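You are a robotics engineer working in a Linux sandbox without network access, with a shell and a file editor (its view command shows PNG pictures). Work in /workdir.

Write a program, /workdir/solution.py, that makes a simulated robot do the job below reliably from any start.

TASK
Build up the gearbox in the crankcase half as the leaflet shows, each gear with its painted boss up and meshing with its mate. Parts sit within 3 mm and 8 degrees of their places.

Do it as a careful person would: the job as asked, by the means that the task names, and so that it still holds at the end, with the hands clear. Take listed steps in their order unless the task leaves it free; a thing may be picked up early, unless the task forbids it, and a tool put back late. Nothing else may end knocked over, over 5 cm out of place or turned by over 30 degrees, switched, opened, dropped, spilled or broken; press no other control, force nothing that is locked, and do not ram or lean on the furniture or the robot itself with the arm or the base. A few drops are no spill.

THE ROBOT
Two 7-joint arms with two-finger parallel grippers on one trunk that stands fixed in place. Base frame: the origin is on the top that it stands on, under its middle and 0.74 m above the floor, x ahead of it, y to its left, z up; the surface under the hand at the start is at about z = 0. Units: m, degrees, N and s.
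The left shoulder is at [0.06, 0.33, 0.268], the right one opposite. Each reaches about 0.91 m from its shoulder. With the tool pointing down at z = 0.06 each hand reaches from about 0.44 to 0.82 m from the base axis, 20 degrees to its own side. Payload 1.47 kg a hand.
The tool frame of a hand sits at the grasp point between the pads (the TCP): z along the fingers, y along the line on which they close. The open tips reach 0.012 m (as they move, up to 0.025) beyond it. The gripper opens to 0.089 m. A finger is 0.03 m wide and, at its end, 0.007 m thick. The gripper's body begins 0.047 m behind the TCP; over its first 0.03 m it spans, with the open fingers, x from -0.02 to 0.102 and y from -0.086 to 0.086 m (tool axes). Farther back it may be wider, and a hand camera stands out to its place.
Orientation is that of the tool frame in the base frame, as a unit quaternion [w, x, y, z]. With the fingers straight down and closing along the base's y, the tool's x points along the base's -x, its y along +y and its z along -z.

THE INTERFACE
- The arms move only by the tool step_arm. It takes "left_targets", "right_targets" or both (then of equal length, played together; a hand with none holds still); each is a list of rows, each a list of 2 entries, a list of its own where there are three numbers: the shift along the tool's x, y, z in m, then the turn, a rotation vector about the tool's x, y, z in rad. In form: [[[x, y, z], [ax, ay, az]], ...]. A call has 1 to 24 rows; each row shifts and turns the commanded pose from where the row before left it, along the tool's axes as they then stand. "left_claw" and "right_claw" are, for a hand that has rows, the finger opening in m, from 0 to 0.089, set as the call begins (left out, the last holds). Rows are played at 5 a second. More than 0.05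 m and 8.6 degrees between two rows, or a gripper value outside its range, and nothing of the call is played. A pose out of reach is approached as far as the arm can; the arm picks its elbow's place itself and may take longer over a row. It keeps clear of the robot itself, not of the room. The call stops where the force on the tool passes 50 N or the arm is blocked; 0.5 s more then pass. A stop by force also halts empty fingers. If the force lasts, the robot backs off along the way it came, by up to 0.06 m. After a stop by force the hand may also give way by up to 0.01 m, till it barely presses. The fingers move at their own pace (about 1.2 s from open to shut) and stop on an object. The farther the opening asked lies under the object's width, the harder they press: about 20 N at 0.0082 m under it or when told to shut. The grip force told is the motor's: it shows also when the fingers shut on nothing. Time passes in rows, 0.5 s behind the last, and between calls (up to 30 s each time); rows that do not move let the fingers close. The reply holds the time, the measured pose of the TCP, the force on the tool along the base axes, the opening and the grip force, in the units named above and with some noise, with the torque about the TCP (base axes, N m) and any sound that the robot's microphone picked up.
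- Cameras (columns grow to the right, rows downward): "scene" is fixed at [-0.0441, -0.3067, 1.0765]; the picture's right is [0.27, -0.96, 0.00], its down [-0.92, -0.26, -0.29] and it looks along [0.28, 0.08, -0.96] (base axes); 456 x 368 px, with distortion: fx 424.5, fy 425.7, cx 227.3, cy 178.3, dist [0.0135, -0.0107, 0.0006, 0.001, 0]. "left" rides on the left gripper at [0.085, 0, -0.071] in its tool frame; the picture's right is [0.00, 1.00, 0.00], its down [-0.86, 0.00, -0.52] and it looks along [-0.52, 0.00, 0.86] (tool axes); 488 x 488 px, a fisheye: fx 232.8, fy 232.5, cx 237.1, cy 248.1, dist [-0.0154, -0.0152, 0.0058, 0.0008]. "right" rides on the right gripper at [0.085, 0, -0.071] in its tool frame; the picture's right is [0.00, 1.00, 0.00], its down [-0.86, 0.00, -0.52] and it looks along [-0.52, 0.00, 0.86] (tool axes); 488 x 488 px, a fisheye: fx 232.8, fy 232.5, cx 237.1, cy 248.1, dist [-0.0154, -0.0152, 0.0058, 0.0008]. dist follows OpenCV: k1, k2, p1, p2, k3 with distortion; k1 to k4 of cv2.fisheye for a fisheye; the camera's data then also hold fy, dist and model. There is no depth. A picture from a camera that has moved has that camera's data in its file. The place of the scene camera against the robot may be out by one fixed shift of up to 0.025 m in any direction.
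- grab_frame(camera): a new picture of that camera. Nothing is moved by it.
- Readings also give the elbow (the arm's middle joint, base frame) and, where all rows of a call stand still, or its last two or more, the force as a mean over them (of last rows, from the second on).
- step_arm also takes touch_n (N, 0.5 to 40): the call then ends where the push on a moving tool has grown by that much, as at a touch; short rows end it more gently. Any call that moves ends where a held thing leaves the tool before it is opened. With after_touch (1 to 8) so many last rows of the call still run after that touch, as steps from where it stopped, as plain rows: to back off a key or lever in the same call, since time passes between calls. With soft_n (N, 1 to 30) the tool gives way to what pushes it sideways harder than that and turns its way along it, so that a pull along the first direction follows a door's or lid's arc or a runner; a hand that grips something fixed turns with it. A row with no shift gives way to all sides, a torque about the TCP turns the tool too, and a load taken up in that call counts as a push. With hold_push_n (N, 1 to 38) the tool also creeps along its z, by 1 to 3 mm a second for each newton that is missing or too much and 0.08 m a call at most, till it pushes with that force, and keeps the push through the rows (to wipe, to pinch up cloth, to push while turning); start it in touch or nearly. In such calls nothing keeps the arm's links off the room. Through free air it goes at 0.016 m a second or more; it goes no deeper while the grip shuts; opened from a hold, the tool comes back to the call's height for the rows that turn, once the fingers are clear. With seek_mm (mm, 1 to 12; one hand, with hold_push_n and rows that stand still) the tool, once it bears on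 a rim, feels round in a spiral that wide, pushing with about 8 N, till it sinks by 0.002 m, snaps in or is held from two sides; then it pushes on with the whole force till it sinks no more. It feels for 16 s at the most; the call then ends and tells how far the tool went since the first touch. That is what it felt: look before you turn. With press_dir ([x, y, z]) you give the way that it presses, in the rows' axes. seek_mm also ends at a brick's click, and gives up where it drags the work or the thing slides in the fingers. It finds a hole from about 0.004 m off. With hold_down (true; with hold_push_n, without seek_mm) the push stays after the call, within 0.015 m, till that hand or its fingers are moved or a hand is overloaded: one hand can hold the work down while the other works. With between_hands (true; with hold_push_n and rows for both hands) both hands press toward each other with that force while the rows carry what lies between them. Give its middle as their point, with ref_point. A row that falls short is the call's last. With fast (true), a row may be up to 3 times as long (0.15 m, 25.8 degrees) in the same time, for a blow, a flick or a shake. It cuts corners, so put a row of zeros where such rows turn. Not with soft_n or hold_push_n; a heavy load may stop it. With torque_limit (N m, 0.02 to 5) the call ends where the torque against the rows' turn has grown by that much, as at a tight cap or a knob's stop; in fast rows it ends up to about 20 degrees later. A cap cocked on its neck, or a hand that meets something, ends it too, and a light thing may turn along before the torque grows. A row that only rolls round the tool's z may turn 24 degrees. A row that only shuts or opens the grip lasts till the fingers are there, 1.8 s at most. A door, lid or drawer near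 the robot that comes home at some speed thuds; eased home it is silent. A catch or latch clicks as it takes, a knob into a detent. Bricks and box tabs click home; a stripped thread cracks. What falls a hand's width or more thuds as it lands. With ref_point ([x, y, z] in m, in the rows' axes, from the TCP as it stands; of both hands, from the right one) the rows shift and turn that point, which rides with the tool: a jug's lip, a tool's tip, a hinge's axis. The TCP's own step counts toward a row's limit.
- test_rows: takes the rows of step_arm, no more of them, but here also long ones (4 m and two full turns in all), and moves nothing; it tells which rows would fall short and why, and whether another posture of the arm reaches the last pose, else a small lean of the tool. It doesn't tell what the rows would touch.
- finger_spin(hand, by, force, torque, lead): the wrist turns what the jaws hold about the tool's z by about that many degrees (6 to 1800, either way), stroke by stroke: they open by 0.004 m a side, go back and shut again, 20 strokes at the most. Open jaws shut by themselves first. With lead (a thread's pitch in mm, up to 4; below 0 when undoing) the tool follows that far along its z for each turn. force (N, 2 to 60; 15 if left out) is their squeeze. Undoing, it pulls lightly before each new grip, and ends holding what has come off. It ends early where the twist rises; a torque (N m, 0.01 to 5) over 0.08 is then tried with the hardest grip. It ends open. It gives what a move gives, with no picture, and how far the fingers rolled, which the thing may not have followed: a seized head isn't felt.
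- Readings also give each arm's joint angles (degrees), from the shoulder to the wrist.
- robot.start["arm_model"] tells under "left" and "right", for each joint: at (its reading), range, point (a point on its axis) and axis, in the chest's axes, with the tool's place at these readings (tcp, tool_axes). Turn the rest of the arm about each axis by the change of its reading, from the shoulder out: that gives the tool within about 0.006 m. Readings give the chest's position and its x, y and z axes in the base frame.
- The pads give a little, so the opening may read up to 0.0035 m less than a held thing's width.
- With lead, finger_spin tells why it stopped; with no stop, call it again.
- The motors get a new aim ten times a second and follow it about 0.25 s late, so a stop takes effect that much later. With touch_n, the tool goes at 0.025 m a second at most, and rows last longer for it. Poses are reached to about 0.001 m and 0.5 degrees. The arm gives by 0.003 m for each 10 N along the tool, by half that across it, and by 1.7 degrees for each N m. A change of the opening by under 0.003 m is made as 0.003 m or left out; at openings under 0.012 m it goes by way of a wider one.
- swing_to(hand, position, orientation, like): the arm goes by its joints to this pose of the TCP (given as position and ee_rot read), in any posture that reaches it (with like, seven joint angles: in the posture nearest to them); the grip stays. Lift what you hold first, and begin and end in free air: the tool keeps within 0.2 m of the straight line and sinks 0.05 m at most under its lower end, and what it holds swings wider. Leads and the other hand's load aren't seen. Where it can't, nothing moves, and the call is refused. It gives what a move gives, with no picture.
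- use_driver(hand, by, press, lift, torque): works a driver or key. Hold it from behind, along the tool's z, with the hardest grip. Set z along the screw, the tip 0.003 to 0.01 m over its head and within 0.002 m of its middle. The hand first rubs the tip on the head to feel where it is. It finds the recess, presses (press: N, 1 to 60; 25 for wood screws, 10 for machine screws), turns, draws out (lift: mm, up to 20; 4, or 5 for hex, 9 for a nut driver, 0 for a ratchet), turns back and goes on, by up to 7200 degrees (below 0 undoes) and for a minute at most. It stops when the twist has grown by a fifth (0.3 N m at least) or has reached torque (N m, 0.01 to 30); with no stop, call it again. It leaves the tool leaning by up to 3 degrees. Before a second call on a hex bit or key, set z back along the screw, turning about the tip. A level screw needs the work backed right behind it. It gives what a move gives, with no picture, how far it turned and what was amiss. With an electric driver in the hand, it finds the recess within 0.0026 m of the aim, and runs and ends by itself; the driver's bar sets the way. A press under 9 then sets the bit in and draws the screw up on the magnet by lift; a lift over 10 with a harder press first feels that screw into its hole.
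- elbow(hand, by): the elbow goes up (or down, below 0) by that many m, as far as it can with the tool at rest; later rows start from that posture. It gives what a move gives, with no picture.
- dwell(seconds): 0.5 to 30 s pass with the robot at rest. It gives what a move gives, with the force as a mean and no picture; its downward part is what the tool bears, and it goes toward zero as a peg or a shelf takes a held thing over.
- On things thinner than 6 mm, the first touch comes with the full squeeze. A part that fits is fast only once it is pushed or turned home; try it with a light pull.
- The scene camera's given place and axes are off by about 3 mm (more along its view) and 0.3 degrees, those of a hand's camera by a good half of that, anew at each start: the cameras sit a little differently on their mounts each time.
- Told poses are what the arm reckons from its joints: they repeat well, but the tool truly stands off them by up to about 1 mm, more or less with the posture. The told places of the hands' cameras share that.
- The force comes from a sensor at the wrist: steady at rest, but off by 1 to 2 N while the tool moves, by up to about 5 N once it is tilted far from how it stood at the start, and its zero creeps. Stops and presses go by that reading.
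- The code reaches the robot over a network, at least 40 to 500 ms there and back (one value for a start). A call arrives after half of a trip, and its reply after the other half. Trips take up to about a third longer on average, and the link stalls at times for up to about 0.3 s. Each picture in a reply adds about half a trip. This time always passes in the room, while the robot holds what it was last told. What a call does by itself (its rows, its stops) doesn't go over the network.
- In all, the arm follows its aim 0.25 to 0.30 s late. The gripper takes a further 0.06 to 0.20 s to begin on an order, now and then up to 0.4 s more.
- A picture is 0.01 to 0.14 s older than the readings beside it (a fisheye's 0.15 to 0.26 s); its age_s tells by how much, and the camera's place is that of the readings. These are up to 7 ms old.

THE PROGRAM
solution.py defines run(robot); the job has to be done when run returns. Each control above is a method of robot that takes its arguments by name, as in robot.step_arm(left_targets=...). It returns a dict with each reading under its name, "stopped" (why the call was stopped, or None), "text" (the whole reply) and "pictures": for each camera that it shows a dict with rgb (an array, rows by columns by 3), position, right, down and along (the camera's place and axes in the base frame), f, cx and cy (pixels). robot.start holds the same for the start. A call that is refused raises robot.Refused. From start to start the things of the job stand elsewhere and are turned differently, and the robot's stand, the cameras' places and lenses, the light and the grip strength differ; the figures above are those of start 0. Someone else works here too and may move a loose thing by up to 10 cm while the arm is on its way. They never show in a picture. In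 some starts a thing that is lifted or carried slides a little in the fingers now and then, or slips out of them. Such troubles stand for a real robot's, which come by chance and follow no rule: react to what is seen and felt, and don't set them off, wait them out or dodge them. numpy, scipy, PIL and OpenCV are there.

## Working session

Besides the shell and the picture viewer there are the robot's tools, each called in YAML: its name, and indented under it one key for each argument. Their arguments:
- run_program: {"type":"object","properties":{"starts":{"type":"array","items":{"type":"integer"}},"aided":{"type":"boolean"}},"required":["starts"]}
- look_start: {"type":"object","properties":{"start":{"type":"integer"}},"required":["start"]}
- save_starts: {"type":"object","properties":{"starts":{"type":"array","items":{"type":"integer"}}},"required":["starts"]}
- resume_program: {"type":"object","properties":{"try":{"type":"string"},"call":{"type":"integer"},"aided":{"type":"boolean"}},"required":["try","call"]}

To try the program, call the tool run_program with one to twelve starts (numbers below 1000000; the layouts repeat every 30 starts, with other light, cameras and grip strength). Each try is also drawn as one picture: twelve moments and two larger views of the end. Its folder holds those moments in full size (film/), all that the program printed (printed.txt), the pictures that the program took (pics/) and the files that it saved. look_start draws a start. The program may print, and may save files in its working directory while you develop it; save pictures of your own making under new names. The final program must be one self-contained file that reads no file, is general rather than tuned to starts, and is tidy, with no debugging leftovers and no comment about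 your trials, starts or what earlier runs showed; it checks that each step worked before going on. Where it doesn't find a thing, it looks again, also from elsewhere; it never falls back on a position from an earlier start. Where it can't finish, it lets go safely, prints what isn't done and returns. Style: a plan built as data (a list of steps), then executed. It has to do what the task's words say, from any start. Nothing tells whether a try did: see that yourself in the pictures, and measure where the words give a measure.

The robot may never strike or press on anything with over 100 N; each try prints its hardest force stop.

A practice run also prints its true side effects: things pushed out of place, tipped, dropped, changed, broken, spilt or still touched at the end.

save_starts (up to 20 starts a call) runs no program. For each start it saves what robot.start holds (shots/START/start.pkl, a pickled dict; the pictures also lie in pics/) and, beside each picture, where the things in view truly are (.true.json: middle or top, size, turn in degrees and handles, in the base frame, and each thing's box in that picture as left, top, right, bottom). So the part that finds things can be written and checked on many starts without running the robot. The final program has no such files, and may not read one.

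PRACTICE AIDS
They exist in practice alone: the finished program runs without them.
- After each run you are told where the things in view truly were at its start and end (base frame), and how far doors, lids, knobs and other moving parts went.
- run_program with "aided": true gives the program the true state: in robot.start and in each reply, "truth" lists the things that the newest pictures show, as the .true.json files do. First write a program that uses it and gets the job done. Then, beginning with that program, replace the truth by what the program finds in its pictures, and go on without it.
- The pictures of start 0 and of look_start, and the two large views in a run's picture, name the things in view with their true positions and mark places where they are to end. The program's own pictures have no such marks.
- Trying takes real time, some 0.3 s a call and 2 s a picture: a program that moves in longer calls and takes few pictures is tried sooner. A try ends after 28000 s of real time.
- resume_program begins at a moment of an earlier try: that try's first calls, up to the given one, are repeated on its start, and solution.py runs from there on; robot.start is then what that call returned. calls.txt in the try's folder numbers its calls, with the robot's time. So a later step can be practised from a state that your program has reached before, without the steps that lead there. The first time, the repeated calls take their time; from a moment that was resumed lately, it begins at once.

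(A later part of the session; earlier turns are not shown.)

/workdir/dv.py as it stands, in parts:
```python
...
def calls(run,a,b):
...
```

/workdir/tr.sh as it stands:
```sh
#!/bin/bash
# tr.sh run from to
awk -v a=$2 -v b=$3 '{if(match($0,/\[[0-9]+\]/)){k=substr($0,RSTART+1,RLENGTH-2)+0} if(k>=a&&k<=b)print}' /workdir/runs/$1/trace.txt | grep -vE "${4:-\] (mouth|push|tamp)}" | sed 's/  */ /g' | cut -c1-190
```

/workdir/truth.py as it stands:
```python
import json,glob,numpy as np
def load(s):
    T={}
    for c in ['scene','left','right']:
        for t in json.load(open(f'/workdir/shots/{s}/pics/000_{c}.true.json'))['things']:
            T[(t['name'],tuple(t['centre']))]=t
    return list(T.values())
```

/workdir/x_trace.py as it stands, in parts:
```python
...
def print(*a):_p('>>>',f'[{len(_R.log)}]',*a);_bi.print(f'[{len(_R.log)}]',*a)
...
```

run_program:
  starts: [7,9,29,2,4,0,1,3,6,8,10,11]
  aided: true

```text
start 7: the program ran to its end; ended at 1150 s after 540 calls; force stops 0; side effects: gb dowel is still touched; picture: runs/025_start7/film.png
truly, at the start (base frame, m): shaft bearing middle [0.203, 0.383, 0.018], turned 157.0 degrees; shaft bearing middle [0.186, 0.141, 0.018], turned -110.0 degrees; main shaft middle [0.365, 0.317, 0.064], turned 81.0 degrees; lay shaft middle [0.411, 0.285, 0.065], turned -90.0 degrees; white marked lay gear middle [0.416, -0.176, 0.02], turned 11.0 degrees; red marked main gear middle [0.367, 0.222, 0.02], turned 26.0 degrees; red marked lay gear middle [0.3, -0.312, 0.02], turned -10.0 degrees; yellow marked main gear middle [0.302, 0.291, 0.02], turned -114.0 degrees; yellow marked lay gear middle [0.308, -0.18, 0.02], turned -90.0 degrees; blue marked main gear middle [0.333, 0.385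, 0.02], turned -90.0 degrees; blue marked lay gear middle [0.287, -0.243, 0.02], turned -92.0 degrees; thrust washer middle [0.248, 0.24, 0.021], turned -90.0 degrees; thrust washer middle [0.248, 0.3, 0.021], turned -90.0 degrees; shift drum middle [0.264, 0.369, 0.058], turned 119.0 degrees; kick start spindle middle [0.311, 0.22, 0.026], turned -89.0 degrees; oil strainer middle [0.193, -0.18, 0.029], turned -90.0 degrees
truly, at the end (base frame, m): main shaft middle [0.319, 0.046, 0.09], turned 36.0 degrees; lay shaft middle [0.319, 0.005, 0.09], turned -133.0 degrees; white marked lay gear middle [0.319, 0.005, 0.071], turned 3.0 degrees; red marked lay gear middle [0.319, 0.005, 0.087], turned 63.0 degrees; yellow marked lay gear middle [0.319, 0.005, 0.103], turned -14.0 degrees; blue marked main gear middle [0.319, 0.047, 0.119], turned 172.0 degrees; blue marked lay gear middle [0.319, 0.005, 0.119], turned -112.0 degrees; thrust washer middle [0.32, 0.005, 0.128], turned -110.0 degrees; thrust washer middle [0.319, 0.046, 0.128], turned -99.0 degrees; shift drum middle [0.379, 0.029, 0.084], turned 92.0 degrees; kick start spindle middle [0.307, -0.054, 0.082], turned -50.0 degrees; oil strainer middle [0.193, -0.18, 0.029], turned -90.0 degrees; hollow dowel middle [0.182, -0.109, 0.362], turned -33.0 degrees; crankcase half middle [0.323, 0.048, 0.035], turned -90.0 degrees; gearbox board middle [0.293, 0.035, 0.018], turned -90.0 degrees
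[263] blue lay gear: it is not where it was
[427] near dowel: something is not where it was
[474] near dowel: it lies otherwise than it seemed
[491] near dowel: the left arm refused: it found no way there; nothing moved
[496] near dowel: the left arm refused: it found no way there; nothing moved
[500] near dowel: the left arm refused: it found no way there; nothing moved
[504] near dowel: the left arm refused: it found no way there; nothing moved
[508] near dowel: the left arm refused: it found no way there; nothing moved
[512] near dowel: the left arm refused: it found no way there; nothing moved
[516] near dowel: the left arm refused: it found no way there; nothing moved
[520] near dowel: the left arm refused: it found no way there; nothing moved
[524] near dowel: the left arm refused: it found no way there; nothing moved
[528] near dowel: the left arm refused: it found no way there; nothing moved
[532] the left arm refused: it found no way there; nothing moved
[536] the left arm refused: it found no way there; nothing moved
[540] the left arm refused: it found no way there; nothing moved
[540] Not done: near dowel, oil strainer
[540] sim 1150 cpu 127

start 9: the program ran to its end; ended at 1674 s after 745 calls; force stops 0; side effects: none; picture: runs/025_start9/film.png
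truly, at the start (base frame, m): shaft bearing middle [0.148, -0.072, 0.006], turned -60.0 degrees; shaft bearing middle [0.24, 0.121, 0.018], turned 149.0 degrees; main shaft middle [0.461, 0.135, 0.065], turned -90.0 degrees; lay shaft middle [0.461, 0.185, 0.065], turned -90.0 degrees; white marked lay gear middle [0.442, -0.294, 0.02], turned 103.0 degrees; red marked main gear middle [0.383, 0.135, 0.02], turned -90.0 degrees; red marked lay gear middle [0.448, -0.375, 0.02], turned -90.0 degrees; yellow marked main gear middle [0.383, 0.21, 0.02], turned -90.0 degrees; yellow marked lay gear middle [0.355, -0.309, 0.02], turned 175.0 degrees; blue marked main gear middle [0.356, 0.285, 0.02], turned 152.0 degrees; blue marked lay gear middle [0.337, -0.427, 0.02], turned 53.0 degrees; thrust washer middle [0.298, 0.14, 0.021], turned -90.0 degrees; thrust washer middle [0.298, 0.2, 0.021], turned -90.0 degrees; shift drum middle [0.511, 0.214, 0.046], turned -143.0 degrees; kick start spindle middle [0.382, 0.283, 0.032], turned 54.0 degrees; oil strainer middle [0.243, -0.28, 0.029], turned -90.0 degrees
truly, at the end (base frame, m): shaft bearing middle [0.369, -0.053, 0.056], turned 163.0 degrees; main shaft middle [0.369, -0.053, 0.09], turned -104.0 degrees; lay shaft middle [0.369, -0.095, 0.09], turned -122.0 degrees; white marked lay gear middle [0.369, -0.095, 0.071], turned -175.0 degrees; red marked main gear middle [0.369, -0.053, 0.087], turned -131.0 degrees; red marked lay gear middle [0.37, -0.095, 0.087], turned 17.0 degrees; yellow marked lay gear middle [0.37, -0.095, 0.103], turned -105.0 degrees; blue marked main gear middle [0.369, -0.053, 0.119], turned 134.0 degrees; blue marked lay gear middle [0.369, -0.095, 0.119], turned 111.0 degrees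; thrust washer middle [0.369, -0.053, 0.128], turned -99.0 degrees; thrust washer middle [0.369, -0.095, 0.128], turned -110.0 degrees; shift drum middle [0.429, -0.071, 0.084], turned -147.0 degrees; kick start spindle middle [0.357, -0.153, 0.082], turned -35.0 degrees; oil strainer middle [0.314, -0.06, 0.053], turned -90.0 degrees; hollow dowel middle [0.295, -0.161, 0.06], turned -145.0 degrees; hollow dowel middle [0.444, 0.035, 0.06], turned 132.0 degrees
[89] lay shaft's bearing: it is not where it was
[232] red main gear: it slipped out of the fingers
[322] yellow main gear: it slipped out of the fingers
[426] blue main gear: it slipped out of the fingers
[475] blue main gear: it slipped out of the fingers
[544] blue lay gear: it slipped out of the fingers
[745] The gearbox is built up.
[745] sim 1674 cpu 235

start 29: the program did not end by itself; ended at 82 s after 40 calls; force stops 0; side effects: none; picture: runs/025_start29/film.png
truly, at the start (base frame, m): shaft bearing middle [0.135, 0.032, 0.006], turned -55.0 degrees; shaft bearing middle [0.21, 0.162, 0.018], turned 55.0 degrees; main shaft middle [0.385, 0.119, 0.064], turned -173.0 degrees; lay shaft middle [0.462, 0.185, 0.065], turned -90.0 degrees; white marked lay gear middle [0.448, -0.28, 0.02], turned -90.0 degrees; red marked main gear middle [0.515, 0.226, 0.014], turned -10.0 degrees; red marked lay gear middle [0.488, -0.415, 0.02], turned -53.0 degrees; yellow marked main gear middle [0.404, 0.206, 0.02], turned -20.0 degrees; yellow marked lay gear middle [0.358, -0.28, 0.02], turned -90.0 degrees; blue marked main gear middle [0.33, 0.304, 0.02], turned 143.0 degrees; blue marked lay gear middle [0.402, -0.369, 0.02], turned -149.0 degrees; thrust washer middle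 [0.298, 0.14, 0.021], turned -90.0 degrees; thrust washer middle [0.298, 0.2, 0.021], turned -90.0 degrees; shift drum middle [0.312, 0.16, 0.058], turned 1.0 degrees; kick start spindle middle [0.387, 0.303, 0.026], turned 93.0 degrees; oil strainer middle [0.243, -0.28, 0.029], turned -90.0 degrees
truly, at the end (base frame, m): shaft bearing middle [0.135, 0.032, 0.006], turned -55.0 degrees; shaft bearing middle [0.21, 0.162, 0.018], turned 55.0 degrees; main shaft middle [0.385, 0.119, 0.064], turned -173.0 degrees; lay shaft middle [0.462, 0.185, 0.065], turned -90.0 degrees; white marked lay gear middle [0.448, -0.28, 0.02], turned -90.0 degrees; red marked main gear middle [0.515, 0.226, 0.014], turned -10.0 degrees; red marked lay gear middle [0.488, -0.415, 0.02], turned -53.0 degrees; yellow marked main gear middle [0.404, 0.206, 0.02], turned -20.0 degrees; yellow marked lay gear middle [0.358, -0.28, 0.02], turned -90.0 degrees; blue marked main gear middle [0.33, 0.304, 0.02], turned 143.0 degrees; blue marked lay gear middle [0.402, -0.369, 0.02], turned -149.0 degrees; thrust washer middle [0.298, 0.14, 0.021], turned -90.0 degrees; thrust washer middle [0.298, 0.2, 0.021], turned -90.0 degrees; shift drum middle [0.312, 0.16, 0.058], turned 1.0 degrees; kick start spindle middle [0.387, 0.303, 0.026], turned 93.0 degrees; oil strainer middle [0.243, -0.28, 0.029], turned -90.0 degrees

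start 2: the program ran to its end; ended at 1137 s after 497 calls; force stops 0; side effects: none; picture: runs/025_start2/film.png
truly, at the start (base frame, m): shaft bearing middle [0.196, -0.018, 0.018], turned 24.0 degrees; shaft bearing middle [0.241, 0.333, 0.018], turned 20.0 degrees; main shaft middle [0.398, 0.381, 0.064], turned 65.0 degrees; lay shaft middle [0.462, 0.285, 0.065], turned -90.0 degrees; white marked lay gear middle [0.446, -0.159, 0.02], turned -30.0 degrees; red marked main gear middle [0.425, 0.22, 0.02], turned 89.0 degrees; red marked lay gear middle [0.511, -0.303, 0.016], turned 118.0 degrees; yellow marked main gear middle [0.379, 0.305, 0.02], turned -80.0 degrees; yellow marked lay gear middle [0.347, -0.186, 0.02], turned -147.0 degrees; blue marked main gear middle [0.311, 0.394, 0.02], turned -20.0 degrees; blue marked lay gear middle [0.414, -0.306, 0.02], turned 168.0 degrees; thrust washer middle [0.298, 0.24, 0.021], turned -90.0 degrees; thrust washer middle [0.298, 0.3, 0.021], turned -90.0 degrees; shift drum middle [0.321, 0.246, 0.058], turned 86.0 degrees; kick start spindle middle [0.389, 0.362, 0.026], turned -108.0 degrees; oil strainer middle [0.243, -0.18, 0.029], turned -90.0 degrees
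truly, at the end (base frame, m): shaft bearing middle [0.369, 0.047, 0.056], turned 58.0 degrees; main shaft middle [0.369, 0.047, 0.09], turned -28.0 degrees; lay shaft middle [0.37, 0.005, 0.09], turned -131.0 degrees; white marked lay gear middle [0.37, 0.005, 0.071], turned 50.0 degrees; red marked main gear middle [0.37, 0.047, 0.087], turned 32.0 degrees; red marked lay gear middle [0.37, 0.005, 0.087], turned 168.0 degrees; yellow marked main gear middle [0.369, 0.047, 0.103], turned -138.0 degrees; yellow marked lay gear middle [0.37, 0.005, 0.103], turned -86.0 degrees; blue marked main gear middle [0.37, 0.047, 0.119], turned -135.0 degrees; blue marked lay gear middle [0.37, 0.005, 0.119], turned -111.0 degrees; thrust washer middle [0.37, 0.005, 0.128], turned -98.0 degrees; thrust washer middle [0.37, 0.047, 0.128], turned -92.0 degrees; shift drum middle [0.429, 0.028, 0.084], turned 89.0 degrees; kick start spindle middle [0.357, -0.053, 0.082], turned 16.0 degrees; oil strainer middle [0.313, 0.04, 0.053], turned -90.0 degrees; hollow dowel middle [0.444, 0.135, 0.06], turned -131.0 degrees
[408] near dowel: it slipped out of the fingers
[497] The gearbox is built up.
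[497] sim 1137 cpu 101

start 4: the program ran to its end; ended at 887 s after 465 calls; force stops 0; side effects: none; picture: runs/025_start4/film.png
truly, at the start (base frame, m): shaft bearing middle [0.166, 0.019, 0.018], turned -53.0 degrees; shaft bearing middle [0.247, 0.333, 0.018], turned 20.0 degrees; main shaft middle [0.461, 0.28, 0.052], turned 126.0 degrees; lay shaft middle [0.411, 0.185, 0.065], turned -90.0 degrees; white marked lay gear middle [0.398, -0.28, 0.02], turned -90.0 degrees; red marked main gear middle [0.373, 0.147, 0.02], turned 167.0 degrees; red marked lay gear middle [0.441, -0.406, 0.02], turned -98.0 degrees; yellow marked main gear middle [0.333, 0.21, 0.02], turned -89.0 degrees; yellow marked lay gear middle [0.308, -0.28, 0.02], turned -90.0 degrees; blue marked main gear middle [0.333, 0.285, 0.02], turned -90.0 degrees; blue marked lay gear middle [0.308, -0.375, 0.02], turned -90.0 degrees; thrust washer middle [0.248, 0.14, 0.021], turned -90.0 degrees; thrust washer middle [0.248, 0.201, 0.021], turned -91.0 degrees; shift drum middle [0.321, 0.177, 0.029], turned 82.0 degrees; kick start spindle middle [0.411, 0.288, 0.062], turned -90.0 degrees; oil strainer middle [0.193, -0.28, 0.029], turned -90.0 degrees
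truly, at the end (base frame, m): shaft bearing middle [0.319, -0.053, 0.056], turned -21.0 degrees; main shaft middle [0.319, -0.053, 0.09], turned 76.0 degrees; lay shaft middle [0.319, -0.095, 0.09], turned -123.0 degrees; white marked lay gear middle [0.32, -0.095, 0.071], turned -16.0 degrees; red marked lay gear middle [0.32, -0.095, 0.087], turned -8.0 degrees; yellow marked lay gear middle [0.32, -0.095, 0.103], turned -20.0 degrees; blue marked main gear middle [0.319, -0.053, 0.119], turned -125.0 degrees; blue marked lay gear middle [0.319, -0.095, 0.119], turned 11.0 degrees; thrust washer middle [0.319, -0.053, 0.128], turned -81.0 degrees; thrust washer middle [0.319, -0.095, 0.128], turned -88.0 degrees; shift drum middle [0.379, -0.071, 0.084], turned 64.0 degrees; kick start spindle middle [0.308, -0.153, 0.082], turned -162.0 degrees; oil strainer middle [0.263, -0.06, 0.053], turned 90.0 degrees; hollow dowel middle [0.245, -0.162, 0.06], turned 79.0 degrees; hollow dowel middle [0.394, 0.035, 0.06], turned -165.0 degrees; blue work shirt middle [0.312, 0.497, 0.048], its own corners (two of the hem, then the upper outer ends) [[0.304, 0.592, 0.008], [0.331, 0.486, 0.006], [0.182, 0.578, 0.016], [0.372, 0.566, 0.005]], the middle of its top edge [0.277, 0.386, 0.008], 12% lying open
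[465] The gearbox is built up.
[465] sim 887 cpu 76

start 0: the program ran to its end; ended at 457 s after 213 calls; force stops 0; side effects: none; picture: runs/025_start0/film.png
truly, at the start (base frame, m): shaft bearing middle [0.092, 0.025, 0.006], turned 144.0 degrees; shaft bearing middle [0.285, 0.076, 0.018], turned 180.0 degrees; main shaft middle [0.461, -0.065, 0.065], turned -90.0 degrees; lay shaft middle [0.461, -0.015, 0.065], turned -90.0 degrees; white marked lay gear middle [0.448, -0.48, 0.02], turned -90.0 degrees; red marked main gear middle [0.358, -0.046, 0.02], turned -101.0 degrees; red marked lay gear middle [0.474, -0.628, 0.02], turned -25.0 degrees; yellow marked main gear middle [0.358, 0.02, 0.02], turned -75.0 degrees; yellow marked lay gear middle [0.351, -0.465, 0.02], turned -173.0 degrees; blue marked main gear middle [0.383, 0.085, 0.02], turned -90.0 degrees; blue marked lay gear middle [0.371, -0.58, 0.02], turned -105.0 degrees; thrust washer middle [0.298, -0.06, 0.021], turned -90.0 degrees; thrust washer middle [0.298, 0.0, 0.021], turned -90.0 degrees; shift drum middle [0.506, 0.041, 0.046], turned -178.0 degrees; kick start spindle middle [0.461, 0.088, 0.062], turned -90.0 degrees; oil strainer middle [0.243, -0.48, 0.029], turned -90.0 degrees
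truly, at the end (base frame, m): shaft bearing middle [0.369, -0.295, 0.056], turned 37.0 degrees; shaft bearing middle [0.369, -0.253, 0.056], turned -157.0 degrees; main shaft middle [0.369, -0.253, 0.09], turned -110.0 degrees; lay shaft middle [0.369, -0.295, 0.09], turned -73.0 degrees; white marked lay gear middle [0.421, -0.488, 0.02], turned -90.0 degrees; red marked main gear middle [0.358, -0.046, 0.02], turned -100.0 degrees; red marked lay gear middle [0.474, -0.628, 0.02], turned -25.0 degrees; yellow marked main gear middle [0.358, 0.02, 0.02], turned -75.0 degrees; yellow marked lay gear middle [0.351, -0.465, 0.02], turned -173.0 degrees; blue marked main gear middle [0.383, 0.085, 0.02], turned -90.0 degrees; blue marked lay gear middle [0.371, -0.58, 0.02], turned -105.0 degrees; thrust washer middle [0.298, -0.06, 0.021], turned -90.0 degrees; thrust washer middle [0.298, 0.0, 0.021], turned -90.0 degrees; shift drum middle [0.506, 0.041, 0.046], turned -178.0 degrees; kick start spindle middle [0.461, 0.088, 0.062], turned -90.0 degrees; oil strainer middle [0.243, -0.48, 0.029], turned -90.0 degrees
[135] white lay gear: it is not where it was
[144] white lay gear: the left arm fell short
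[151] white lay gear: the left arm fell short
[157] white lay gear: the left arm fell short
[163] white lay gear: the left arm fell short
[170] white lay gear: the left arm fell short
[177] white lay gear: the left arm fell short
[184] white lay gear: the left arm fell short
[191] white lay gear: the left arm fell short
[197] white lay gear: the left arm fell short
[203] white lay gear: the left arm fell short
[210] white lay gear: the left arm fell short
[213] Not done: white lay gear, red main gear, red lay gear, yellow main gear, yellow lay gear, blue main gear, blue lay gear, main shaft's thrust washer, lay shaft's thrust washer, shift drum, kick start spindle, far dowel, near dowel, oil strainer
[213] sim 457 cpu 48

start 1: the program ran to its end; ended at 1348 s after 544 calls; force stops 0; side effects: none; picture: runs/025_start1/film.png
truly, at the start (base frame, m): shaft bearing middle [0.085, -0.055, 0.006], turned 118.0 degrees; shaft bearing middle [0.169, 0.051, 0.018], turned 86.0 degrees; main shaft middle [0.411, 0.185, 0.065], turned -90.0 degrees; lay shaft middle [0.411, 0.235, 0.065], turned -90.0 degrees; white marked lay gear middle [0.398, -0.23, 0.02], turned -90.0 degrees; red marked main gear middle [0.329, 0.22, 0.02], turned 177.0 degrees; red marked lay gear middle [0.408, -0.362, 0.02], turned 116.0 degrees; yellow marked main gear middle [0.466, 0.292, 0.014], turned 160.0 degrees; yellow marked lay gear middle [0.308, -0.23, 0.02], turned -90.0 degrees; blue marked main gear middle [0.349, 0.321, 0.02], turned -4.0 degrees; blue marked lay gear middle [0.329, -0.301, 0.02], turned -172.0 degrees; thrust washer middle [0.248, 0.19, 0.021], turned -90.0 degrees; thrust washer middle [0.248, 0.25, 0.021], turned -90.0 degrees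; shift drum middle [0.273, 0.214, 0.058], turned 41.0 degrees; kick start spindle middle [0.411, 0.338, 0.062], turned -90.0 degrees; oil strainer middle [0.193, -0.23, 0.029], turned -90.0 degrees
truly, at the end (base frame, m): shaft bearing middle [0.319, -0.003, 0.056], turned 116.0 degrees; main shaft middle [0.319, -0.003, 0.09], turned -109.0 degrees; lay shaft middle [0.319, -0.045, 0.09], turned -130.0 degrees; white marked lay gear middle [0.319, -0.045, 0.071], turned -23.0 degrees; red marked lay gear middle [0.319, -0.045, 0.087], turned -167.0 degrees; yellow marked lay gear middle [0.319, -0.045, 0.103], turned -1.0 degrees; blue marked main gear middle [0.32, -0.003, 0.119], turned -32.0 degrees; blue marked lay gear middle [0.319, -0.045, 0.119], turned -88.0 degrees; thrust washer middle [0.319, -0.045, 0.128], turned -50.0 degrees; thrust washer middle [0.319, -0.003, 0.128], turned -111.0 degrees; shift drum middle [0.379, -0.021, 0.084], turned 54.0 degrees; kick start spindle middle [0.307, -0.103, 0.082], turned -171.0 degrees; oil strainer middle [0.263, -0.01, 0.053], turned 90.0 degrees; hollow dowel middle [0.245, -0.111, 0.06], turned -147.0 degrees; hollow dowel middle [0.393, 0.085, 0.06], turned 89.0 degrees; blue work shirt middle [0.322, 0.527, 0.048], its own corners (two of the hem, then the upper outer ends) [[0.313, 0.621, 0.008], [0.341, 0.516, 0.006], [0.19, 0.605, 0.016], [0.381, 0.597, 0.005]], the middle of its top edge [0.289, 0.415, 0.008], 12% lying open
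[55] main shaft's bearing: it slipped out of the fingers
[153] main shaft: it slipped out of the fingers
[500] near dowel: the fingers met something
[544] The gearbox is built up.
[544] sim 1347 cpu 122

start 3: the program ran to its end; ended at 1147 s after 487 calls; force stops 0; side effects: none; picture: runs/025_start3/film.png
truly, at the start (base frame, m): shaft bearing middle [0.09, 0.003, 0.006], turned -155.0 degrees; shaft bearing middle [0.162, -0.014, 0.018], turned 85.0 degrees; main shaft middle [0.446, 0.349, 0.064], turned 27.0 degrees; lay shaft middle [0.411, 0.235, 0.065], turned -90.0 degrees; white marked lay gear middle [0.398, -0.23, 0.02], turned -90.0 degrees; red marked main gear middle [0.467, 0.292, 0.008], turned -89.0 degrees; red marked lay gear middle [0.443, -0.323, 0.02], turned 117.0 degrees; yellow marked main gear middle [0.345, 0.327, 0.02], turned -27.0 degrees; yellow marked lay gear middle [0.308, -0.23, 0.02], turned -90.0 degrees; blue marked main gear middle [0.254, 0.347, 0.02], turned -107.0 degrees; blue marked lay gear middle [0.288, -0.348, 0.02], turned 76.0 degrees; thrust washer middle [0.248, 0.19, 0.021], turned -90.0 degrees; thrust washer middle [0.248, 0.25, 0.021], turned -90.0 degrees; shift drum middle [0.298, 0.208, 0.058], turned 36.0 degrees; kick start spindle middle [0.285, 0.283, 0.056], turned -21.0 degrees; oil strainer middle [0.193, -0.23, 0.029], turned -90.0 degrees
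truly, at the end (base frame, m): shaft bearing middle [0.319, -0.003, 0.056], turned 115.0 degrees; main shaft middle [0.319, -0.003, 0.09], turned -26.0 degrees; lay shaft middle [0.319, -0.045, 0.09], turned -125.0 degrees; white marked lay gear middle [0.319, -0.045, 0.071], turned -16.0 degrees; red marked main gear middle [0.319, -0.003, 0.087], turned -146.0 degrees; red marked lay gear middle [0.319, -0.045, 0.087], turned -175.0 degrees; yellow marked main gear middle [0.319, -0.003, 0.103], turned -58.0 degrees; yellow marked lay gear middle [0.32, -0.045, 0.103], turned -29.0 degrees; blue marked main gear middle [0.32, -0.003, 0.119], turned -95.0 degrees; blue marked lay gear middle [0.319, -0.045, 0.119], turned -177.0 degrees; thrust washer middle [0.319, -0.003, 0.128], turned -58.0 degrees; thrust washer middle [0.32, -0.045, 0.128], turned 146.0 degrees; shift drum middle [0.379, -0.021, 0.084], turned 50.0 degrees; kick start spindle middle [0.307, -0.103, 0.082], turned -85.0 degrees; oil strainer middle [0.263, -0.01, 0.053], turned 90.0 degrees; hollow dowel middle [0.393, 0.085, 0.06], turned -68.0 degrees
[277] blue lay gear: it slipped out of the fingers
[487] The gearbox is built up.
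[487] sim 1147 cpu 79

start 6: the program did not end by itself; ended at 650 s after 324 calls; force stops 0; side effects: none; picture: runs/025_start6/film.png
truly, at the start (base frame, m): shaft bearing middle [0.217, 0.35, 0.018], turned 69.0 degrees; shaft bearing middle [0.18, -0.032, 0.018], turned -58.0 degrees; main shaft middle [0.462, 0.236, 0.052], turned -38.0 degrees; lay shaft middle [0.411, 0.235, 0.065], turned -90.0 degrees; white marked lay gear middle [0.398, -0.23, 0.02], turned -90.0 degrees; red marked main gear middle [0.346, 0.201, 0.02], turned 86.0 degrees; red marked lay gear middle [0.398, -0.325, 0.02], turned -90.0 degrees; yellow marked main gear middle [0.333, 0.26, 0.02], turned -90.0 degrees; yellow marked lay gear middle [0.309, -0.207, 0.02], turned -126.0 degrees; blue marked main gear middle [0.353, 0.345, 0.02], turned -169.0 degrees; blue marked lay gear middle [0.331, -0.336, 0.02], turned 95.0 degrees; thrust washer middle [0.248, 0.19, 0.021], turned -90.0 degrees; thrust washer middle [0.248, 0.253, 0.021], turned -90.0 degrees; shift drum middle [0.465, 0.289, 0.046], turned 178.0 degrees; kick start spindle middle [0.249, 0.231, 0.064], turned 146.0 degrees; oil strainer middle [0.193, -0.23, 0.029], turned -90.0 degrees
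truly, at the end (base frame, m): shaft bearing middle [0.319, -0.003, 0.056], turned -27.0 degrees; main shaft middle [0.319, -0.003, 0.09], turned -128.0 degrees; lay shaft middle [0.319, -0.045, 0.09], turned -131.0 degrees; white marked lay gear middle [0.319, -0.045, 0.071], turned 7.0 degrees; red marked main gear middle [0.319, -0.003, 0.087], turned 24.0 degrees; red marked lay gear middle [0.32, -0.045, 0.087], turned 1.0 degrees; yellow marked main gear middle [0.319, -0.003, 0.103], turned -130.0 degrees; yellow marked lay gear middle [0.319, -0.045, 0.103], turned -69.0 degrees; blue marked main gear middle [0.319, -0.003, 0.119], turned -173.0 degrees; blue marked lay gear middle [0.319, -0.045, 0.119], turned -177.0 degrees; thrust washer middle [0.247, 0.19, 0.021], turned -85.0 degrees; thrust washer middle [0.248, 0.253, 0.021], turned -90.0 degrees; shift drum middle [0.465, 0.289, 0.046], turned 178.0 degrees; kick start spindle middle [0.249, 0.231, 0.064], turned 146.0 degrees; oil strainer middle [0.193, -0.23, 0.029], turned -90.0 degrees; hollow dowel middle [0.16, -0.2, 0.022], turned 51.0 degrees
[289] main shaft's thrust washer: it slipped out of the fingers

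start 8: the program ran to its end; ended at 922 s after 444 calls; force stops 0; side effects: none; picture: runs/025_start8/film.png
truly, at the start (base frame, m): shaft bearing middle [0.244, 0.055, 0.018], turned 8.0 degrees; shaft bearing middle [0.078, 0.195, 0.006], turned 75.0 degrees; main shaft middle [0.461, 0.235, 0.065], turned -90.0 degrees; lay shaft middle [0.462, 0.285, 0.065], turned -90.0 degrees; white marked lay gear middle [0.468, -0.186, 0.02], turned 96.0 degrees; red marked main gear middle [0.351, 0.229, 0.02], turned 81.0 degrees; red marked lay gear middle [0.486, -0.291, 0.02], turned -180.0 degrees; yellow marked main gear middle [0.318, 0.399, 0.02], turned -13.0 degrees; yellow marked lay gear middle [0.346, -0.171, 0.02], turned -139.0 degrees; blue marked main gear middle [0.404, 0.326, 0.02], turned 97.0 degrees; blue marked lay gear middle [0.343, -0.26, 0.02], turned -179.0 degrees; thrust washer middle [0.298, 0.24, 0.021], turned -90.0 degrees; thrust washer middle [0.298, 0.3, 0.021], turned -90.0 degrees; shift drum middle [0.317, 0.309, 0.058], turned -71.0 degrees; kick start spindle middle [0.506, 0.376, 0.044], turned -142.0 degrees; oil strainer middle [0.243, -0.18, 0.029], turned -90.0 degrees
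truly, at the end (base frame, m): shaft bearing middle [0.369, 0.047, 0.056], turned -58.0 degrees; main shaft middle [0.369, 0.047, 0.09], turned -141.0 degrees; lay shaft middle [0.369, 0.004, 0.09], turned -139.0 degrees; white marked lay gear middle [0.369, 0.004, 0.071], turned 170.0 degrees; red marked lay gear middle [0.37, 0.004, 0.087], turned -112.0 degrees; yellow marked lay gear middle [0.369, 0.004, 0.103], turned -87.0 degrees; blue marked main gear middle [0.37, 0.047, 0.119], turned 66.0 degrees; blue marked lay gear middle [0.369, 0.004, 0.119], turned -101.0 degrees; thrust washer middle [0.37, 0.047, 0.128], turned -101.0 degrees; thrust washer middle [0.369, 0.004, 0.128], turned -94.0 degrees; shift drum middle [0.429, 0.029, 0.084], turned -86.0 degrees; kick start spindle middle [0.357, -0.053, 0.082], turned 139.0 degrees; oil strainer middle [0.313, 0.04, 0.053], turned -90.0 degrees; hollow dowel middle [0.295, -0.061, 0.06], turned -147.0 degrees; hollow dowel middle [0.444, 0.134, 0.06], turned 25.0 degrees; blue work shirt middle [0.347, 0.59, 0.048], its own corners (two of the hem, then the upper outer ends) [[0.346, 0.685, 0.008], [0.366, 0.578, 0.006], [0.223, 0.679, 0.016], [0.412, 0.655, 0.005]], the middle of its top edge [0.306, 0.481, 0.008], 12% lying open
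[444] The gearbox is built up.
[444] sim 922 cpu 65

start 10: the program did not end by itself; ended at 95 s after 41 calls; force stops 0; side effects: none; picture: runs/025_start10/film.png
truly, at the start (base frame, m): shaft bearing middle [0.125, -0.089, 0.012], turned -46.0 degrees; shaft bearing middle [0.21, 0.311, 0.018], turned 45.0 degrees; main shaft middle [0.411, 0.185, 0.065], turned -90.0 degrees; lay shaft middle [0.411, 0.235, 0.065], turned -90.0 degrees; white marked lay gear middle [0.398, -0.23, 0.02], turned -90.0 degrees; red marked main gear middle [0.3, 0.19, 0.02], turned -75.0 degrees; red marked lay gear middle [0.417, -0.315, 0.02], turned 121.0 degrees; yellow marked main gear middle [0.333, 0.26, 0.02], turned -90.0 degrees; yellow marked lay gear middle [0.314, -0.187, 0.02], turned 86.0 degrees; blue marked main gear middle [0.333, 0.335, 0.02], turned -90.0 degrees; blue marked lay gear middle [0.307, -0.366, 0.02], turned -148.0 degrees; thrust washer middle [0.248, 0.19, 0.021], turned -90.0 degrees; thrust washer middle [0.248, 0.25, 0.021], turned -90.0 degrees; shift drum middle [0.46, 0.275, 0.046], turned 127.0 degrees; kick start spindle middle [0.273, 0.259, 0.056], turned 73.0 degrees; oil strainer middle [0.193, -0.23, 0.029], turned -90.0 degrees
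truly, at the end (base frame, m): shaft bearing middle [0.125, -0.089, 0.012], turned -46.0 degrees; shaft bearing middle [0.21, 0.311, 0.018], turned 45.0 degrees; main shaft middle [0.411, 0.185, 0.065], turned -90.0 degrees; lay shaft middle [0.411, 0.235, 0.065], turned -90.0 degrees; white marked lay gear middle [0.398, -0.23, 0.02], turned -90.0 degrees; red marked main gear middle [0.3, 0.19, 0.02], turned -75.0 degrees; red marked lay gear middle [0.417, -0.315, 0.02], turned 121.0 degrees; yellow marked main gear middle [0.333, 0.26, 0.02], turned -90.0 degrees; yellow marked lay gear middle [0.314, -0.187, 0.02], turned 86.0 degrees; blue marked main gear middle [0.333, 0.335, 0.02], turned -90.0 degrees; blue marked lay gear middle [0.307, -0.366, 0.02], turned -148.0 degrees; thrust washer middle [0.248, 0.19, 0.021], turned -90.0 degrees; thrust washer middle [0.248, 0.25, 0.021], turned -90.0 degrees; shift drum middle [0.46, 0.275, 0.046], turned 127.0 degrees; kick start spindle middle [0.273, 0.259, 0.056], turned 73.0 degrees; oil strainer middle [0.193, -0.23, 0.029], turned -90.0 degrees

start 11: the program did not end by itself; ended at 84 s after 40 calls; force stops 0; side effects: none; picture: runs/025_start11/film.png
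truly, at the start (base frame, m): shaft bearing middle [0.103, -0.046, 0.006], turned 118.0 degrees; shaft bearing middle [0.231, 0.007, 0.018], turned -27.0 degrees; main shaft middle [0.302, 0.255, 0.064], turned -59.0 degrees; lay shaft middle [0.461, 0.185, 0.065], turned -90.0 degrees; white marked lay gear middle [0.457, -0.26, 0.02], turned 141.0 degrees; red marked main gear middle [0.4, 0.136, 0.02], turned -143.0 degrees; red marked lay gear middle [0.496, -0.375, 0.02], turned 22.0 degrees; yellow marked main gear middle [0.383, 0.21, 0.02], turned -90.0 degrees; yellow marked lay gear middle [0.358, -0.28, 0.02], turned -90.0 degrees; blue marked main gear middle [0.392, 0.3, 0.02], turned 59.0 degrees; blue marked lay gear middle [0.384, -0.409, 0.02], turned 175.0 degrees; thrust washer middle [0.298, 0.14, 0.021], turned -90.0 degrees; thrust washer middle [0.298, 0.2, 0.021], turned -90.0 degrees; shift drum middle [0.323, 0.198, 0.058], turned -96.0 degrees; kick start spindle middle [0.517, 0.265, 0.044], turned -171.0 degrees; oil strainer middle [0.243, -0.28, 0.029], turned -90.0 degrees
truly, at the end (base frame, m): shaft bearing middle [0.103, -0.046, 0.006], turned 118.0 degrees; shaft bearing middle [0.231, 0.007, 0.018], turned -27.0 degrees; main shaft middle [0.302, 0.255, 0.064], turned -59.0 degrees; lay shaft middle [0.461, 0.185, 0.065], turned -90.0 degrees; white marked lay gear middle [0.457, -0.26, 0.02], turned 141.0 degrees; red marked main gear middle [0.4, 0.136, 0.02], turned -143.0 degrees; red marked lay gear middle [0.496, -0.375, 0.02], turned 22.0 degrees; yellow marked main gear middle [0.383, 0.21, 0.02], turned -90.0 degrees; yellow marked lay gear middle [0.358, -0.28, 0.02], turned -90.0 degrees; blue marked main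 gear middle [0.392, 0.3, 0.02], turned 59.0 degrees; blue marked lay gear middle [0.384, -0.409, 0.02], turned 175.0 degrees; thrust washer middle [0.298, 0.14, 0.021], turned -90.0 degrees; thrust washer middle [0.298, 0.2, 0.021], turned -90.0 degrees; shift drum middle [0.323, 0.198, 0.058], turned -96.0 degrees; kick start spindle middle [0.517, 0.265, 0.044], turned -171.0 degrees; oil strainer middle [0.243, -0.28, 0.029], turned -90.0 degrees
```

```bash
cd /workdir && for s in 29 10 11 6; do echo "--- $s"; ls runs/025_start$s; tail -n 12 runs/025_start$s/printed.txt | cut -c1-200; tail -n 6 runs/025_start$s/trace.txt | cut -c1-200; done
```

```text
--- 29
calls.txt
film
film.png
pics
printed.txt
solution.py
--- 10
calls.txt
film
film.png
pics
printed.txt
solution.py
--- 11
calls.txt
film
film.png
pics
printed.txt
solution.py
--- 6
calls.txt
film
film.png
pics
printed.txt
solution.py
[289] main shaft's thrust washer: it slipped out of the fingerstail: cannot open 'runs/025_start29/trace.txt' for reading: No such file or directory
tail: cannot open 'runs/025_start10/trace.txt' for reading: No such file or directory
tail: cannot open 'runs/025_start11/trace.txt' for reading: No such file or directory
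tail: cannot open 'runs/025_start6/trace.txt' for reading: No such file or directory
```

```bash
cd /workdir && for s in 29 10 11 6; do echo "--- $s"; tail -n 4 runs/025_start$s/calls.txt | cut -c1-200; ls -la --time-style=full-iso runs/025_start$s | cut -c25-; done; ls -la --time-style=full-iso runs | tail -14 | cut -c25-; free -m; cat /sys/fs/cgroup/memory.max /sys/fs/cgroup/memory.peak /sys/fs/cgroup/memory.events 2>/dev/null; df -h /workdir /tmp; nproc; ps aux --sort=-rss | head -5 | cut -c1-200
```

```text
--- 29
37 77.7 s step_arm
38 77.7 s grab_frame
39 81.6 s step_arm
40 81.7 s grab_frame

t    4096 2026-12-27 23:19:11.884985906 +0000 .
t    4096 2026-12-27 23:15:29.047331568 +0000 ..
t     777 1970-01-01 00:00:00.000000000 +0000 calls.txt
t    4096 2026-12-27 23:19:11.388985885 +0000 film
t 1482822 1970-01-01 00:00:00.000000000 +0000 film.png
t    4096 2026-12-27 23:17:48.692982397 +0000 pics
t       0 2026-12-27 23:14:43.458614051 +0000 printed.txt
t  113589 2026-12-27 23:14:43.030542435 +0000 solution.py
--- 10
38 88.0 s step_arm
39 88.2 s grab_frame
40 92.4 s step_arm
41 94.9 s grab_frame

t    4096 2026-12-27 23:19:33.640986824 +0000 .
t    4096 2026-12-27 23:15:29.047331568 +0000 ..
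t     793 1970-01-01 00:00:00.000000000 +0000 calls.txt
t    4096 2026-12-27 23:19:33.136986802 +0000 film
t 1463348 1970-01-01 00:00:00.000000000 +0000 film.png
t    4096 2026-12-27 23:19:06.972985699 +0000 pics
t       0 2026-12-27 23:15:29.250229583 +0000 printed.txt
t  113589 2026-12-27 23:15:28.895435450 +0000 solution.py
--- 11
37 80.1 s step_arm
38 80.2 s grab_frame
39 84.1 s step_arm
40 84.2 s grab_frame

t    4096 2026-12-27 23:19:07.412985717 +0000 .
t    4096 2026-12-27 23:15:29.047331568 +0000 ..
t     777 1970-01-01 00:00:00.000000000 +0000 calls.txt
t    4096 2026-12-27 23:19:07.232985710 +0000 film
t 1440310 1970-01-01 00:00:00.000000000 +0000 film.png
t    4096 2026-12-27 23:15:52.415887123 +0000 pics
t       0 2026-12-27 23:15:04.379350784 +0000 printed.txt
t  113589 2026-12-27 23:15:04.046661316 +0000 solution.py
--- 6
321 645.4 s step_arm
322 645.5 s grab_frame
323 649.6 s step_arm
324 649.7 s grab_frame

t    4096 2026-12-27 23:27:30.649006943 +0000 .
t    4096 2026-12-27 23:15:29.047331568 +0000 ..
t    6804 1970-01-01 00:00:00.000000000 +0000 calls.txt
t    4096 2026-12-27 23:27:30.613006941 +0000 film
t 1460233 1970-01-01 00:00:00.000000000 +0000 film.png
t    4096 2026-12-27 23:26:57.804566735 +0000 pics
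t      64 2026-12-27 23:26:25.777004207 +0000 printed.txt
t  113589 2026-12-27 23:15:26.718795473 +0000 solution.py
t 4096 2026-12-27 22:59:05.292935014 +0000 024_start17
t 4096 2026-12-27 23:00:58.232939778 +0000 024_start5
t 4096 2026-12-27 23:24:20.172998909 +0000 025_start0
t 4096 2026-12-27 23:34:19.785024200 +0000 025_start1
t 4096 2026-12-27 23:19:33.640986824 +0000 025_start10
t 4096 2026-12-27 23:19:07.412985717 +0000 025_start11
t 4096 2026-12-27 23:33:30.241022110 +0000 025_start2
t 4096 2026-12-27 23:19:11.884985906 +0000 025_start29
t 4096 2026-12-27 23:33:56.433023215 +0000 025_start3
t 4096 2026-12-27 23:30:10.493013685 +0000 025_start4
t 4096 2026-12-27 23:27:30.649006943 +0000 025_start6
t 4096 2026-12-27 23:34:19.097024171 +0000 025_start7
t 4096 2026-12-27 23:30:30.941014547 +0000 025_start8
t 4096 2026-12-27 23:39:19.921036859 +0000 025_start9
               total        used        free      shared  buff/cache   available
Mem:            3984         334        3639          13         239        3650
Swap:              0           0           0
Filesystem      Size  Used Avail Use% Mounted on
/dev/vda        252G  5.4G   76G   7% /
/dev/vda        252G  5.4G   76G   7% /
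2
USER       PID %CPU %MEM    VSZ   RSS TTY      STAT START   TIME COMMAND
root         1  0.3  0.3  66276 14288 ?        S<Ll 16:24   1:44 /process_api --firecracker-init --addr 0.0.0.0:2024 --max-ws-buffer-size 32768 --block-local-connections --log-vsock-port 5002 --contro
agent    32053  0.0  0.1   7112  4216 ?        R    23:44   0:00 ps aux --sort=-rss
agent      444  0.0  0.0   6192  3640 ?        Ss   16:24   0:00 bash /dev/fd/3
```

```bash
cd /workdir && ./tr.sh 025_start7 395 500 'XXX' | cut -c1-230; echo; ./tr.sh 025_start0 120 160 | cut -c1-230
```

```text
 [395] held [-1. 0.2 0.5] tilt 0.2 sc 0.41 true d[-1. 0.1 -1. ] t1
 [395] mouth [ 0.04 -0.02 0. ] [0. 0. 0.]
 [398] down left -0.9 F [-0.7 1.5 -1.2] xy [-0. 0.5]
 [399] push left -1.0 F [-1.4 3.9 7.9] xy [0.3 0.4]
 [403] seat rise 1 sc 0.58 at0 0.58 share 0.95 true d[-0.5 0.1 0.2] t0
== [406] carry t858 dowel seat right cost 3.9 grip w10,9.8,15,4.0,180 at [ 142. -289. 10.] lean 15 tilt 0 twist -17>-44
 [410] inspect [-0.7 0.5 -0. ] tilt 0.0 score 0.79 0.88 was 0.63 
 [413] closed gap 9.9 force 27.8 off [-0.5 0.1 1. ]
 [416] held [ 0.4 0.3 -1. ] tilt 0.4 sc 0.61 
 [416] mouth [0. 0. 0.] [0. 0. 0.]
 [419] down left 1.2 F [ 0.3 -0.7 1.9] xy [0.6 0.4]
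 [420] push left 1.0 F [ 0.5 -2.1 7.1] xy [0.6 0.7]
 [424] seat rise -1 sc 0.54 at0 0.54 share 0.72 
== [425] carry t895 dowel ASIDE [ -30. -211. 17.] t90 right cost 10.1 grip w10,5.4,105,-2.1,0 at [-192. -173. 6.] lean 2 tilt 107 twist -69>-25
 [427] review dowel 0.42/0.68
>>> [427] near dowel: something is not where it was
 [468] changes dowel 0.62 [-192. -164. 6.] t110 
== [469] carry t1002 dowel ASIDE [ -30. -211. 17.] t90 right cost 9.7 grip w10,33.5,240,-11.9,180 at [-192. -164. 6.] lean 10 tilt 110 twist -59>-22
 [474] inspect [ 1.1 1. -1. ] tilt 90.0 score 0.69 0.69 was 0.62 
>>> [474] near dowel: it lies otherwise than it seemed
== [476] carry t1054 dowel seat left cost 9.7 grip w10,12.5,90,-4.1,180 at [-191. -163. 5.] lean 0 tilt 90 twist -97>47
 [482] inspect [0.9 0.2 0. ] tilt 90.0 score 0.80 0.81 was 0.69 
 [485] closed gap 9.7 force 28.3 off [-0.5 0.4 0.8]
 REFUSED swing_to it found no way there; nothing moved
>>> [491] near dowel: the left arm refused: it found no way there; nothing moved
 REFUSED swing_to it found no way there; nothing moved
>>> [496] near dowel: the left arm refused: it found no way there; nothing moved
 REFUSED swing_to it found no way there; nothing moved
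>>> [500] near dowel: the left arm refused: it found no way there; nothing moved
 REFUSED swing_to it found no way there; nothing moved

 [122] held [-0.2 -0.1 -1.3] tilt 0.3 sc 0.65 true d[ 0.2 -1.1 0.1] t1
 [125] down left 0.2 F [-0.2 -0.2 0.4] xy [ 0.1 -0.5]
 [130] seat rise -1 sc 0.63 at0 0.63 share 0.86 true d[ 0.1 -0.5 -0.4] t0
== [131] carry t250 white lay gear seat right cost 1.0 grip w24,9.3,0,15.0,0 at [ 79. -227. 20.] lean 0 tilt 0 twist 1>-71
 [135] inspect [ 0.3 -0.7 -0. ] tilt 0.0 score 0.47 0.22 was 0.82 true d[27.1 6.4 0.1] t0
>>> [135] white lay gear: it is not where it was
>>> [144] white lay gear: the left arm fell short
>>> [151] white lay gear: the left arm fell short
>>> [157] white lay gear: the left arm fell short
```

```bash
cd /workdir && export OMP_NUM_THREADS=1; cat > _a.py <<'EOF'
from dv import *
calls('025_start7',476,496)
print()
calls('025_start0',1,40);print();calls('025_start0',135,151)
EOF
python _a.py | grep -v grab_frame | sed 's/F \[.*gap/gap/; s/  */ /g' | cut -c1-210
```

```text
476 test_rows every row is in reach
477 l 24 t1060 [123. -87. 289.3] lean 0 side -101 gap 88.8 J [ 49 -13 29 118 6 73 -25] 
478 l 5 t1062 [123.3 -86.4 173.5] lean 0 side -101 gap 88.8 J [ 49 -6 32 132 4 53 -22] 
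480 elbow 
481 l 17 t1069 [ 109.6 -116.6 56.2] lean 0 side 179 gap 19.1 J [ 58 14 26 133 -11 35 -89] {'left_claw': 0.019} 
483 l 1 t1070 [ 110.4 -116.7 42.4] lean 0 side 179 gap 19.1 J [ 58 16 25 133 -13 33 -88] 
484 l 5 t1073 [ 111.2 -115.9 25.3] lean 0 side 179 gap 19.1 J [ 59 19 24 133 -15 31 -87] {'touch_n': 4} stopped in row 5 (left hand): the force on the tool changed 
485 l 3 t1076 [ 111.2 -115.9 25.3] lean 0 side 179 gap 9.7 J [ 59 19 24 133 -15 30 -87] {'left_claw': 0.001} 
486 l 5 t1077 [ 110.8 -115.7 50.3] lean 0 side 179 gap 9.7 J [ 57 15 26 133 -12 34 -89] {'touch_n': 10} 
487 l 24 t1084 [ 218.9 -104.7 204.8] lean 62 side -88 gap 9.7 J [ -2 -49 79 163 -12 -24 21] 
488 l 14 t1089 [230.2 -48.8 152.1] lean 90 side -45 gap 9.7 J [-69 -51 160 158 50 -95 30] left hand out of reach, approached as far as the arm can: row 11 (row 11: the arm would meet the robot's body; short by 
489 l 5 t1090 [230.1 -48.8 152.6] lean 90 side -45 gap 9.7 J [-69 -50 160 158 50 -95 30] left hand out of reach, approached as far as the arm can: row 3 (row 3: the arm would meet the robot's body; short by 0.0
490 l 6 t1093 [230. -48.9 379. ] lean 90 side -45 gap 9.7 J [-40 17 139 161 55 -80 -32] 
491 swing_to REFUSED it found no way there; nothing moved
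492 l 24 t1099 [ 183.9 -123.2 378.5] lean 37 side -125 gap 9.7 J [ 24 46 108 99 100 -95 -175] left hand out of reach, approached as far as the arm can: row 19 (row 19: joint 6, 7 at its end (1 is at the shoulde
493 l 17 t1100 [ 183.6 -122. 378.3] lean 37 side -125 gap 9.7 J [ 24 46 109 99 100 -95 -175] left hand out of reach, approached as far as the arm can: row 1 (row 1: joint 6, 7 at its end (1 is at the shoulder);
494 l 24 t1101 [ 182.1 -121.7 377.3] lean 37 side -126 gap 9.7 J [ 24 46 109 100 100 -94 -175] left hand out of reach, approached as far as the arm can: row 2 (row 2: joint 6, 7 at its end (1 is at the shoulder
495 l 1 t1103 [ 181.6 -121.9 379.4] lean 37 side -126 gap 9.7 J [ 24 46 109 99 100 -95 -176] 
496 swing_to REFUSED it found no way there; nothing moved

1 r 20 t7 [ 289.7 -530.3 330.2] lean 0 side -40 gap 88.8 J [-35 -34 -4 131 -2 83 1] 
2 l 17 t11 [ 349.5 -262.7 190.1] lean 0 side -100 gap 88.8 J [ 62 41 3 64 -2 75 -35] 
4 l 17 t15 [ 349.1 -263. 150.3] lean 0 side -10 gap 88.8 J [ 72 43 -13 69 9 69 49] 
6 l 5 t16 [ 360.2 -238.5 189.5] lean 0 side -10 gap 88.8 J [ 71 37 -13 72 9 72 48] 
8 l 15 t20 [ 349.7 -263.9 190.6] lean 0 side 70 gap 88.8 J [ 78 44 -25 63 17 77 126] 
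10 l 11 t23 [ 228.4 -123.7 219.4] lean 0 side 21 gap 88.8 J [ 92 4 -22 114 2 63 89] 
12 l 20 t28 [307.7 46.7 220.2] lean 0 side -100 gap 88.8 J [ 90 -22 -38 136 -15 63 -38] 
14 elbow 
15 l 8 t31 [427.9 -53.1 220.9] lean 0 side -90 gap 88.8 J [ 74 14 -30 103 8 65 -49] 
17 elbow 
18 l 16 t36 [442.5 47.6 220.3] lean 0 side 0 gap 88.8 J [ 73 2 -37 117 1 62 36] 
20 elbow 
21 l 16 t41 [386.8 66.5 220.3] lean 0 side 90 gap 88.8 J [ 73 -10 -32 128 -6 61 134] 
23 l 19 t46 [287.4 529.9 329.4] lean 0 side 41 gap 88.8 J [ 45 -69 -44 126 -43 109 50] 
24 r 24 t51 [ 380.3 -300.3 330. ] lean 0 side 144 gap 88.8 J [ 18 -31 -10 128 -5 83 -132] 
25 r 8 t53 [ 378.4 -278. 188.9] lean 0 side 159 gap 88.8 J [ 23 -27 -13 149 -7 58 -144] 
27 r 12 t56 [ 349.6 -283.8 190.7] lean 0 side 101 gap 88.8 J [ 10 -34 -1 154 0 60 -91] 
29 r 17 t60 [ 348.8 -283.2 149.2] lean 0 side 10 gap 88.8 J [ -9 -31 18 158 12 53 -10] 
31 r 16 t64 [ 348.8 -282.4 190.4] lean 0 side -70 gap 88.8 J [-26 -40 32 153 22 64 60] 
33 elbow 
34 r 13 t69 [ 257. -415.7 219.8] lean 0 side -0 gap 88.8 J [ -3 -58 -16 159 -14 78 -8] 
36 r 17 t73 [ 318. -532.6 221.2] lean 0 side 100 gap 88.8 J [ 26 -49 -52 142 -37 77 -104] 
38 elbow 
39 r 17 t79 [ 428. -544.3 220.9] lean 0 side 0 gap 88.8 J [-28 -8 -2 127 0 61 -30] 

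136 r 13 t266 [ 289.7 -530. 329.3] lean 0 side -40 gap 33.3 J [-32 -34 -6 131 -4 83 3] 
137 elbow 
138 l 24 t274 [515.4 -10. 328.4] lean 0 side -64 gap 88.8 J [ 21 20 21 76 -7 86 -23] {'left_claw': 0.0888} 
139 l 14 t277 [ 378.3 -234. 327.3] lean 0 side -96 gap 88.8 J [ 55 52 23 23 -19 106 -31] {'left_claw': 0.0888} left hand out of reach, approached as far as the arm can: row 8 (row 8: the arm is stretched; short
140 l 8 t278 [ 369.8 -239.2 326.1] lean 0 side -96 gap 88.8 J [ 57 53 23 21 -19 107 -31] {'left_claw': 0.0888} left hand out of reach, approached as far as the arm can: row 2 (row 2: the arm is stretched; short
141 l 2 t279 [ 368.8 -238. 329.2] lean 0 side -96 gap 88.8 J [ 57 53 23 21 -19 107 -31] left hand out of reach, approached as far as the arm can: row 1 (row 1: the arm is stretched; short by 0.024 m and 0.0 deg
142 swing_to 
143 l 24 t289 [514.1 -10.2 381.4] lean 0 side -64 gap 88.8 J [ 14 25 34 63 -13 96 -20] {'left_claw': 0.0888} 
144 l 15 t291 [ 442.2 -153.6 381.6] lean 0 side -84 gap 88.8 J [ 45 48 31 22 -25 112 -26] {'left_claw': 0.0888} left hand out of reach, approached as far as the arm can: row 5 (row 5: the arm is stretched; shor
145 elbow 
146 l 12 t294 [ 438. -156.9 381. ] lean 0 side -84 gap 88.8 J [ 44 47 31 25 -24 111 -26] {'left_claw': 0.0888} left hand out of reach, approached as far as the arm can: row 2 (row 2: the arm is stretched; short
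147 l 12 t296 [ 433.9 -161.4 379.6] lean 0 side -85 gap 88.8 J [ 47 49 30 20 -24 113 -28] {'left_claw': 0.0888} left hand out of reach, approached as far as the arm can: row 2 (row 2: the arm is stretched; shor
148 l 1 t297 [ 433.7 -161.5 379.7] lean 0 side -85 gap 88.8 J [ 46 48 31 22 -24 112 -27] 
149 swing_to 
150 l 24 t306 [514.2 -10.7 380.2] lean 0 side -64 gap 88.8 J [ 14 25 34 62 -14 97 -20] {'left_claw': 0.0888} 
151 l 15 t308 [ 444.1 -151.3 379.8] lean 0 side -83 gap 88.8 J [ 47 50 28 18 -23 114 -28] {'left_claw': 0.0888} left hand out of reach, approached as far as the arm can: row 5 (row 5: the arm is stretched; shor
```

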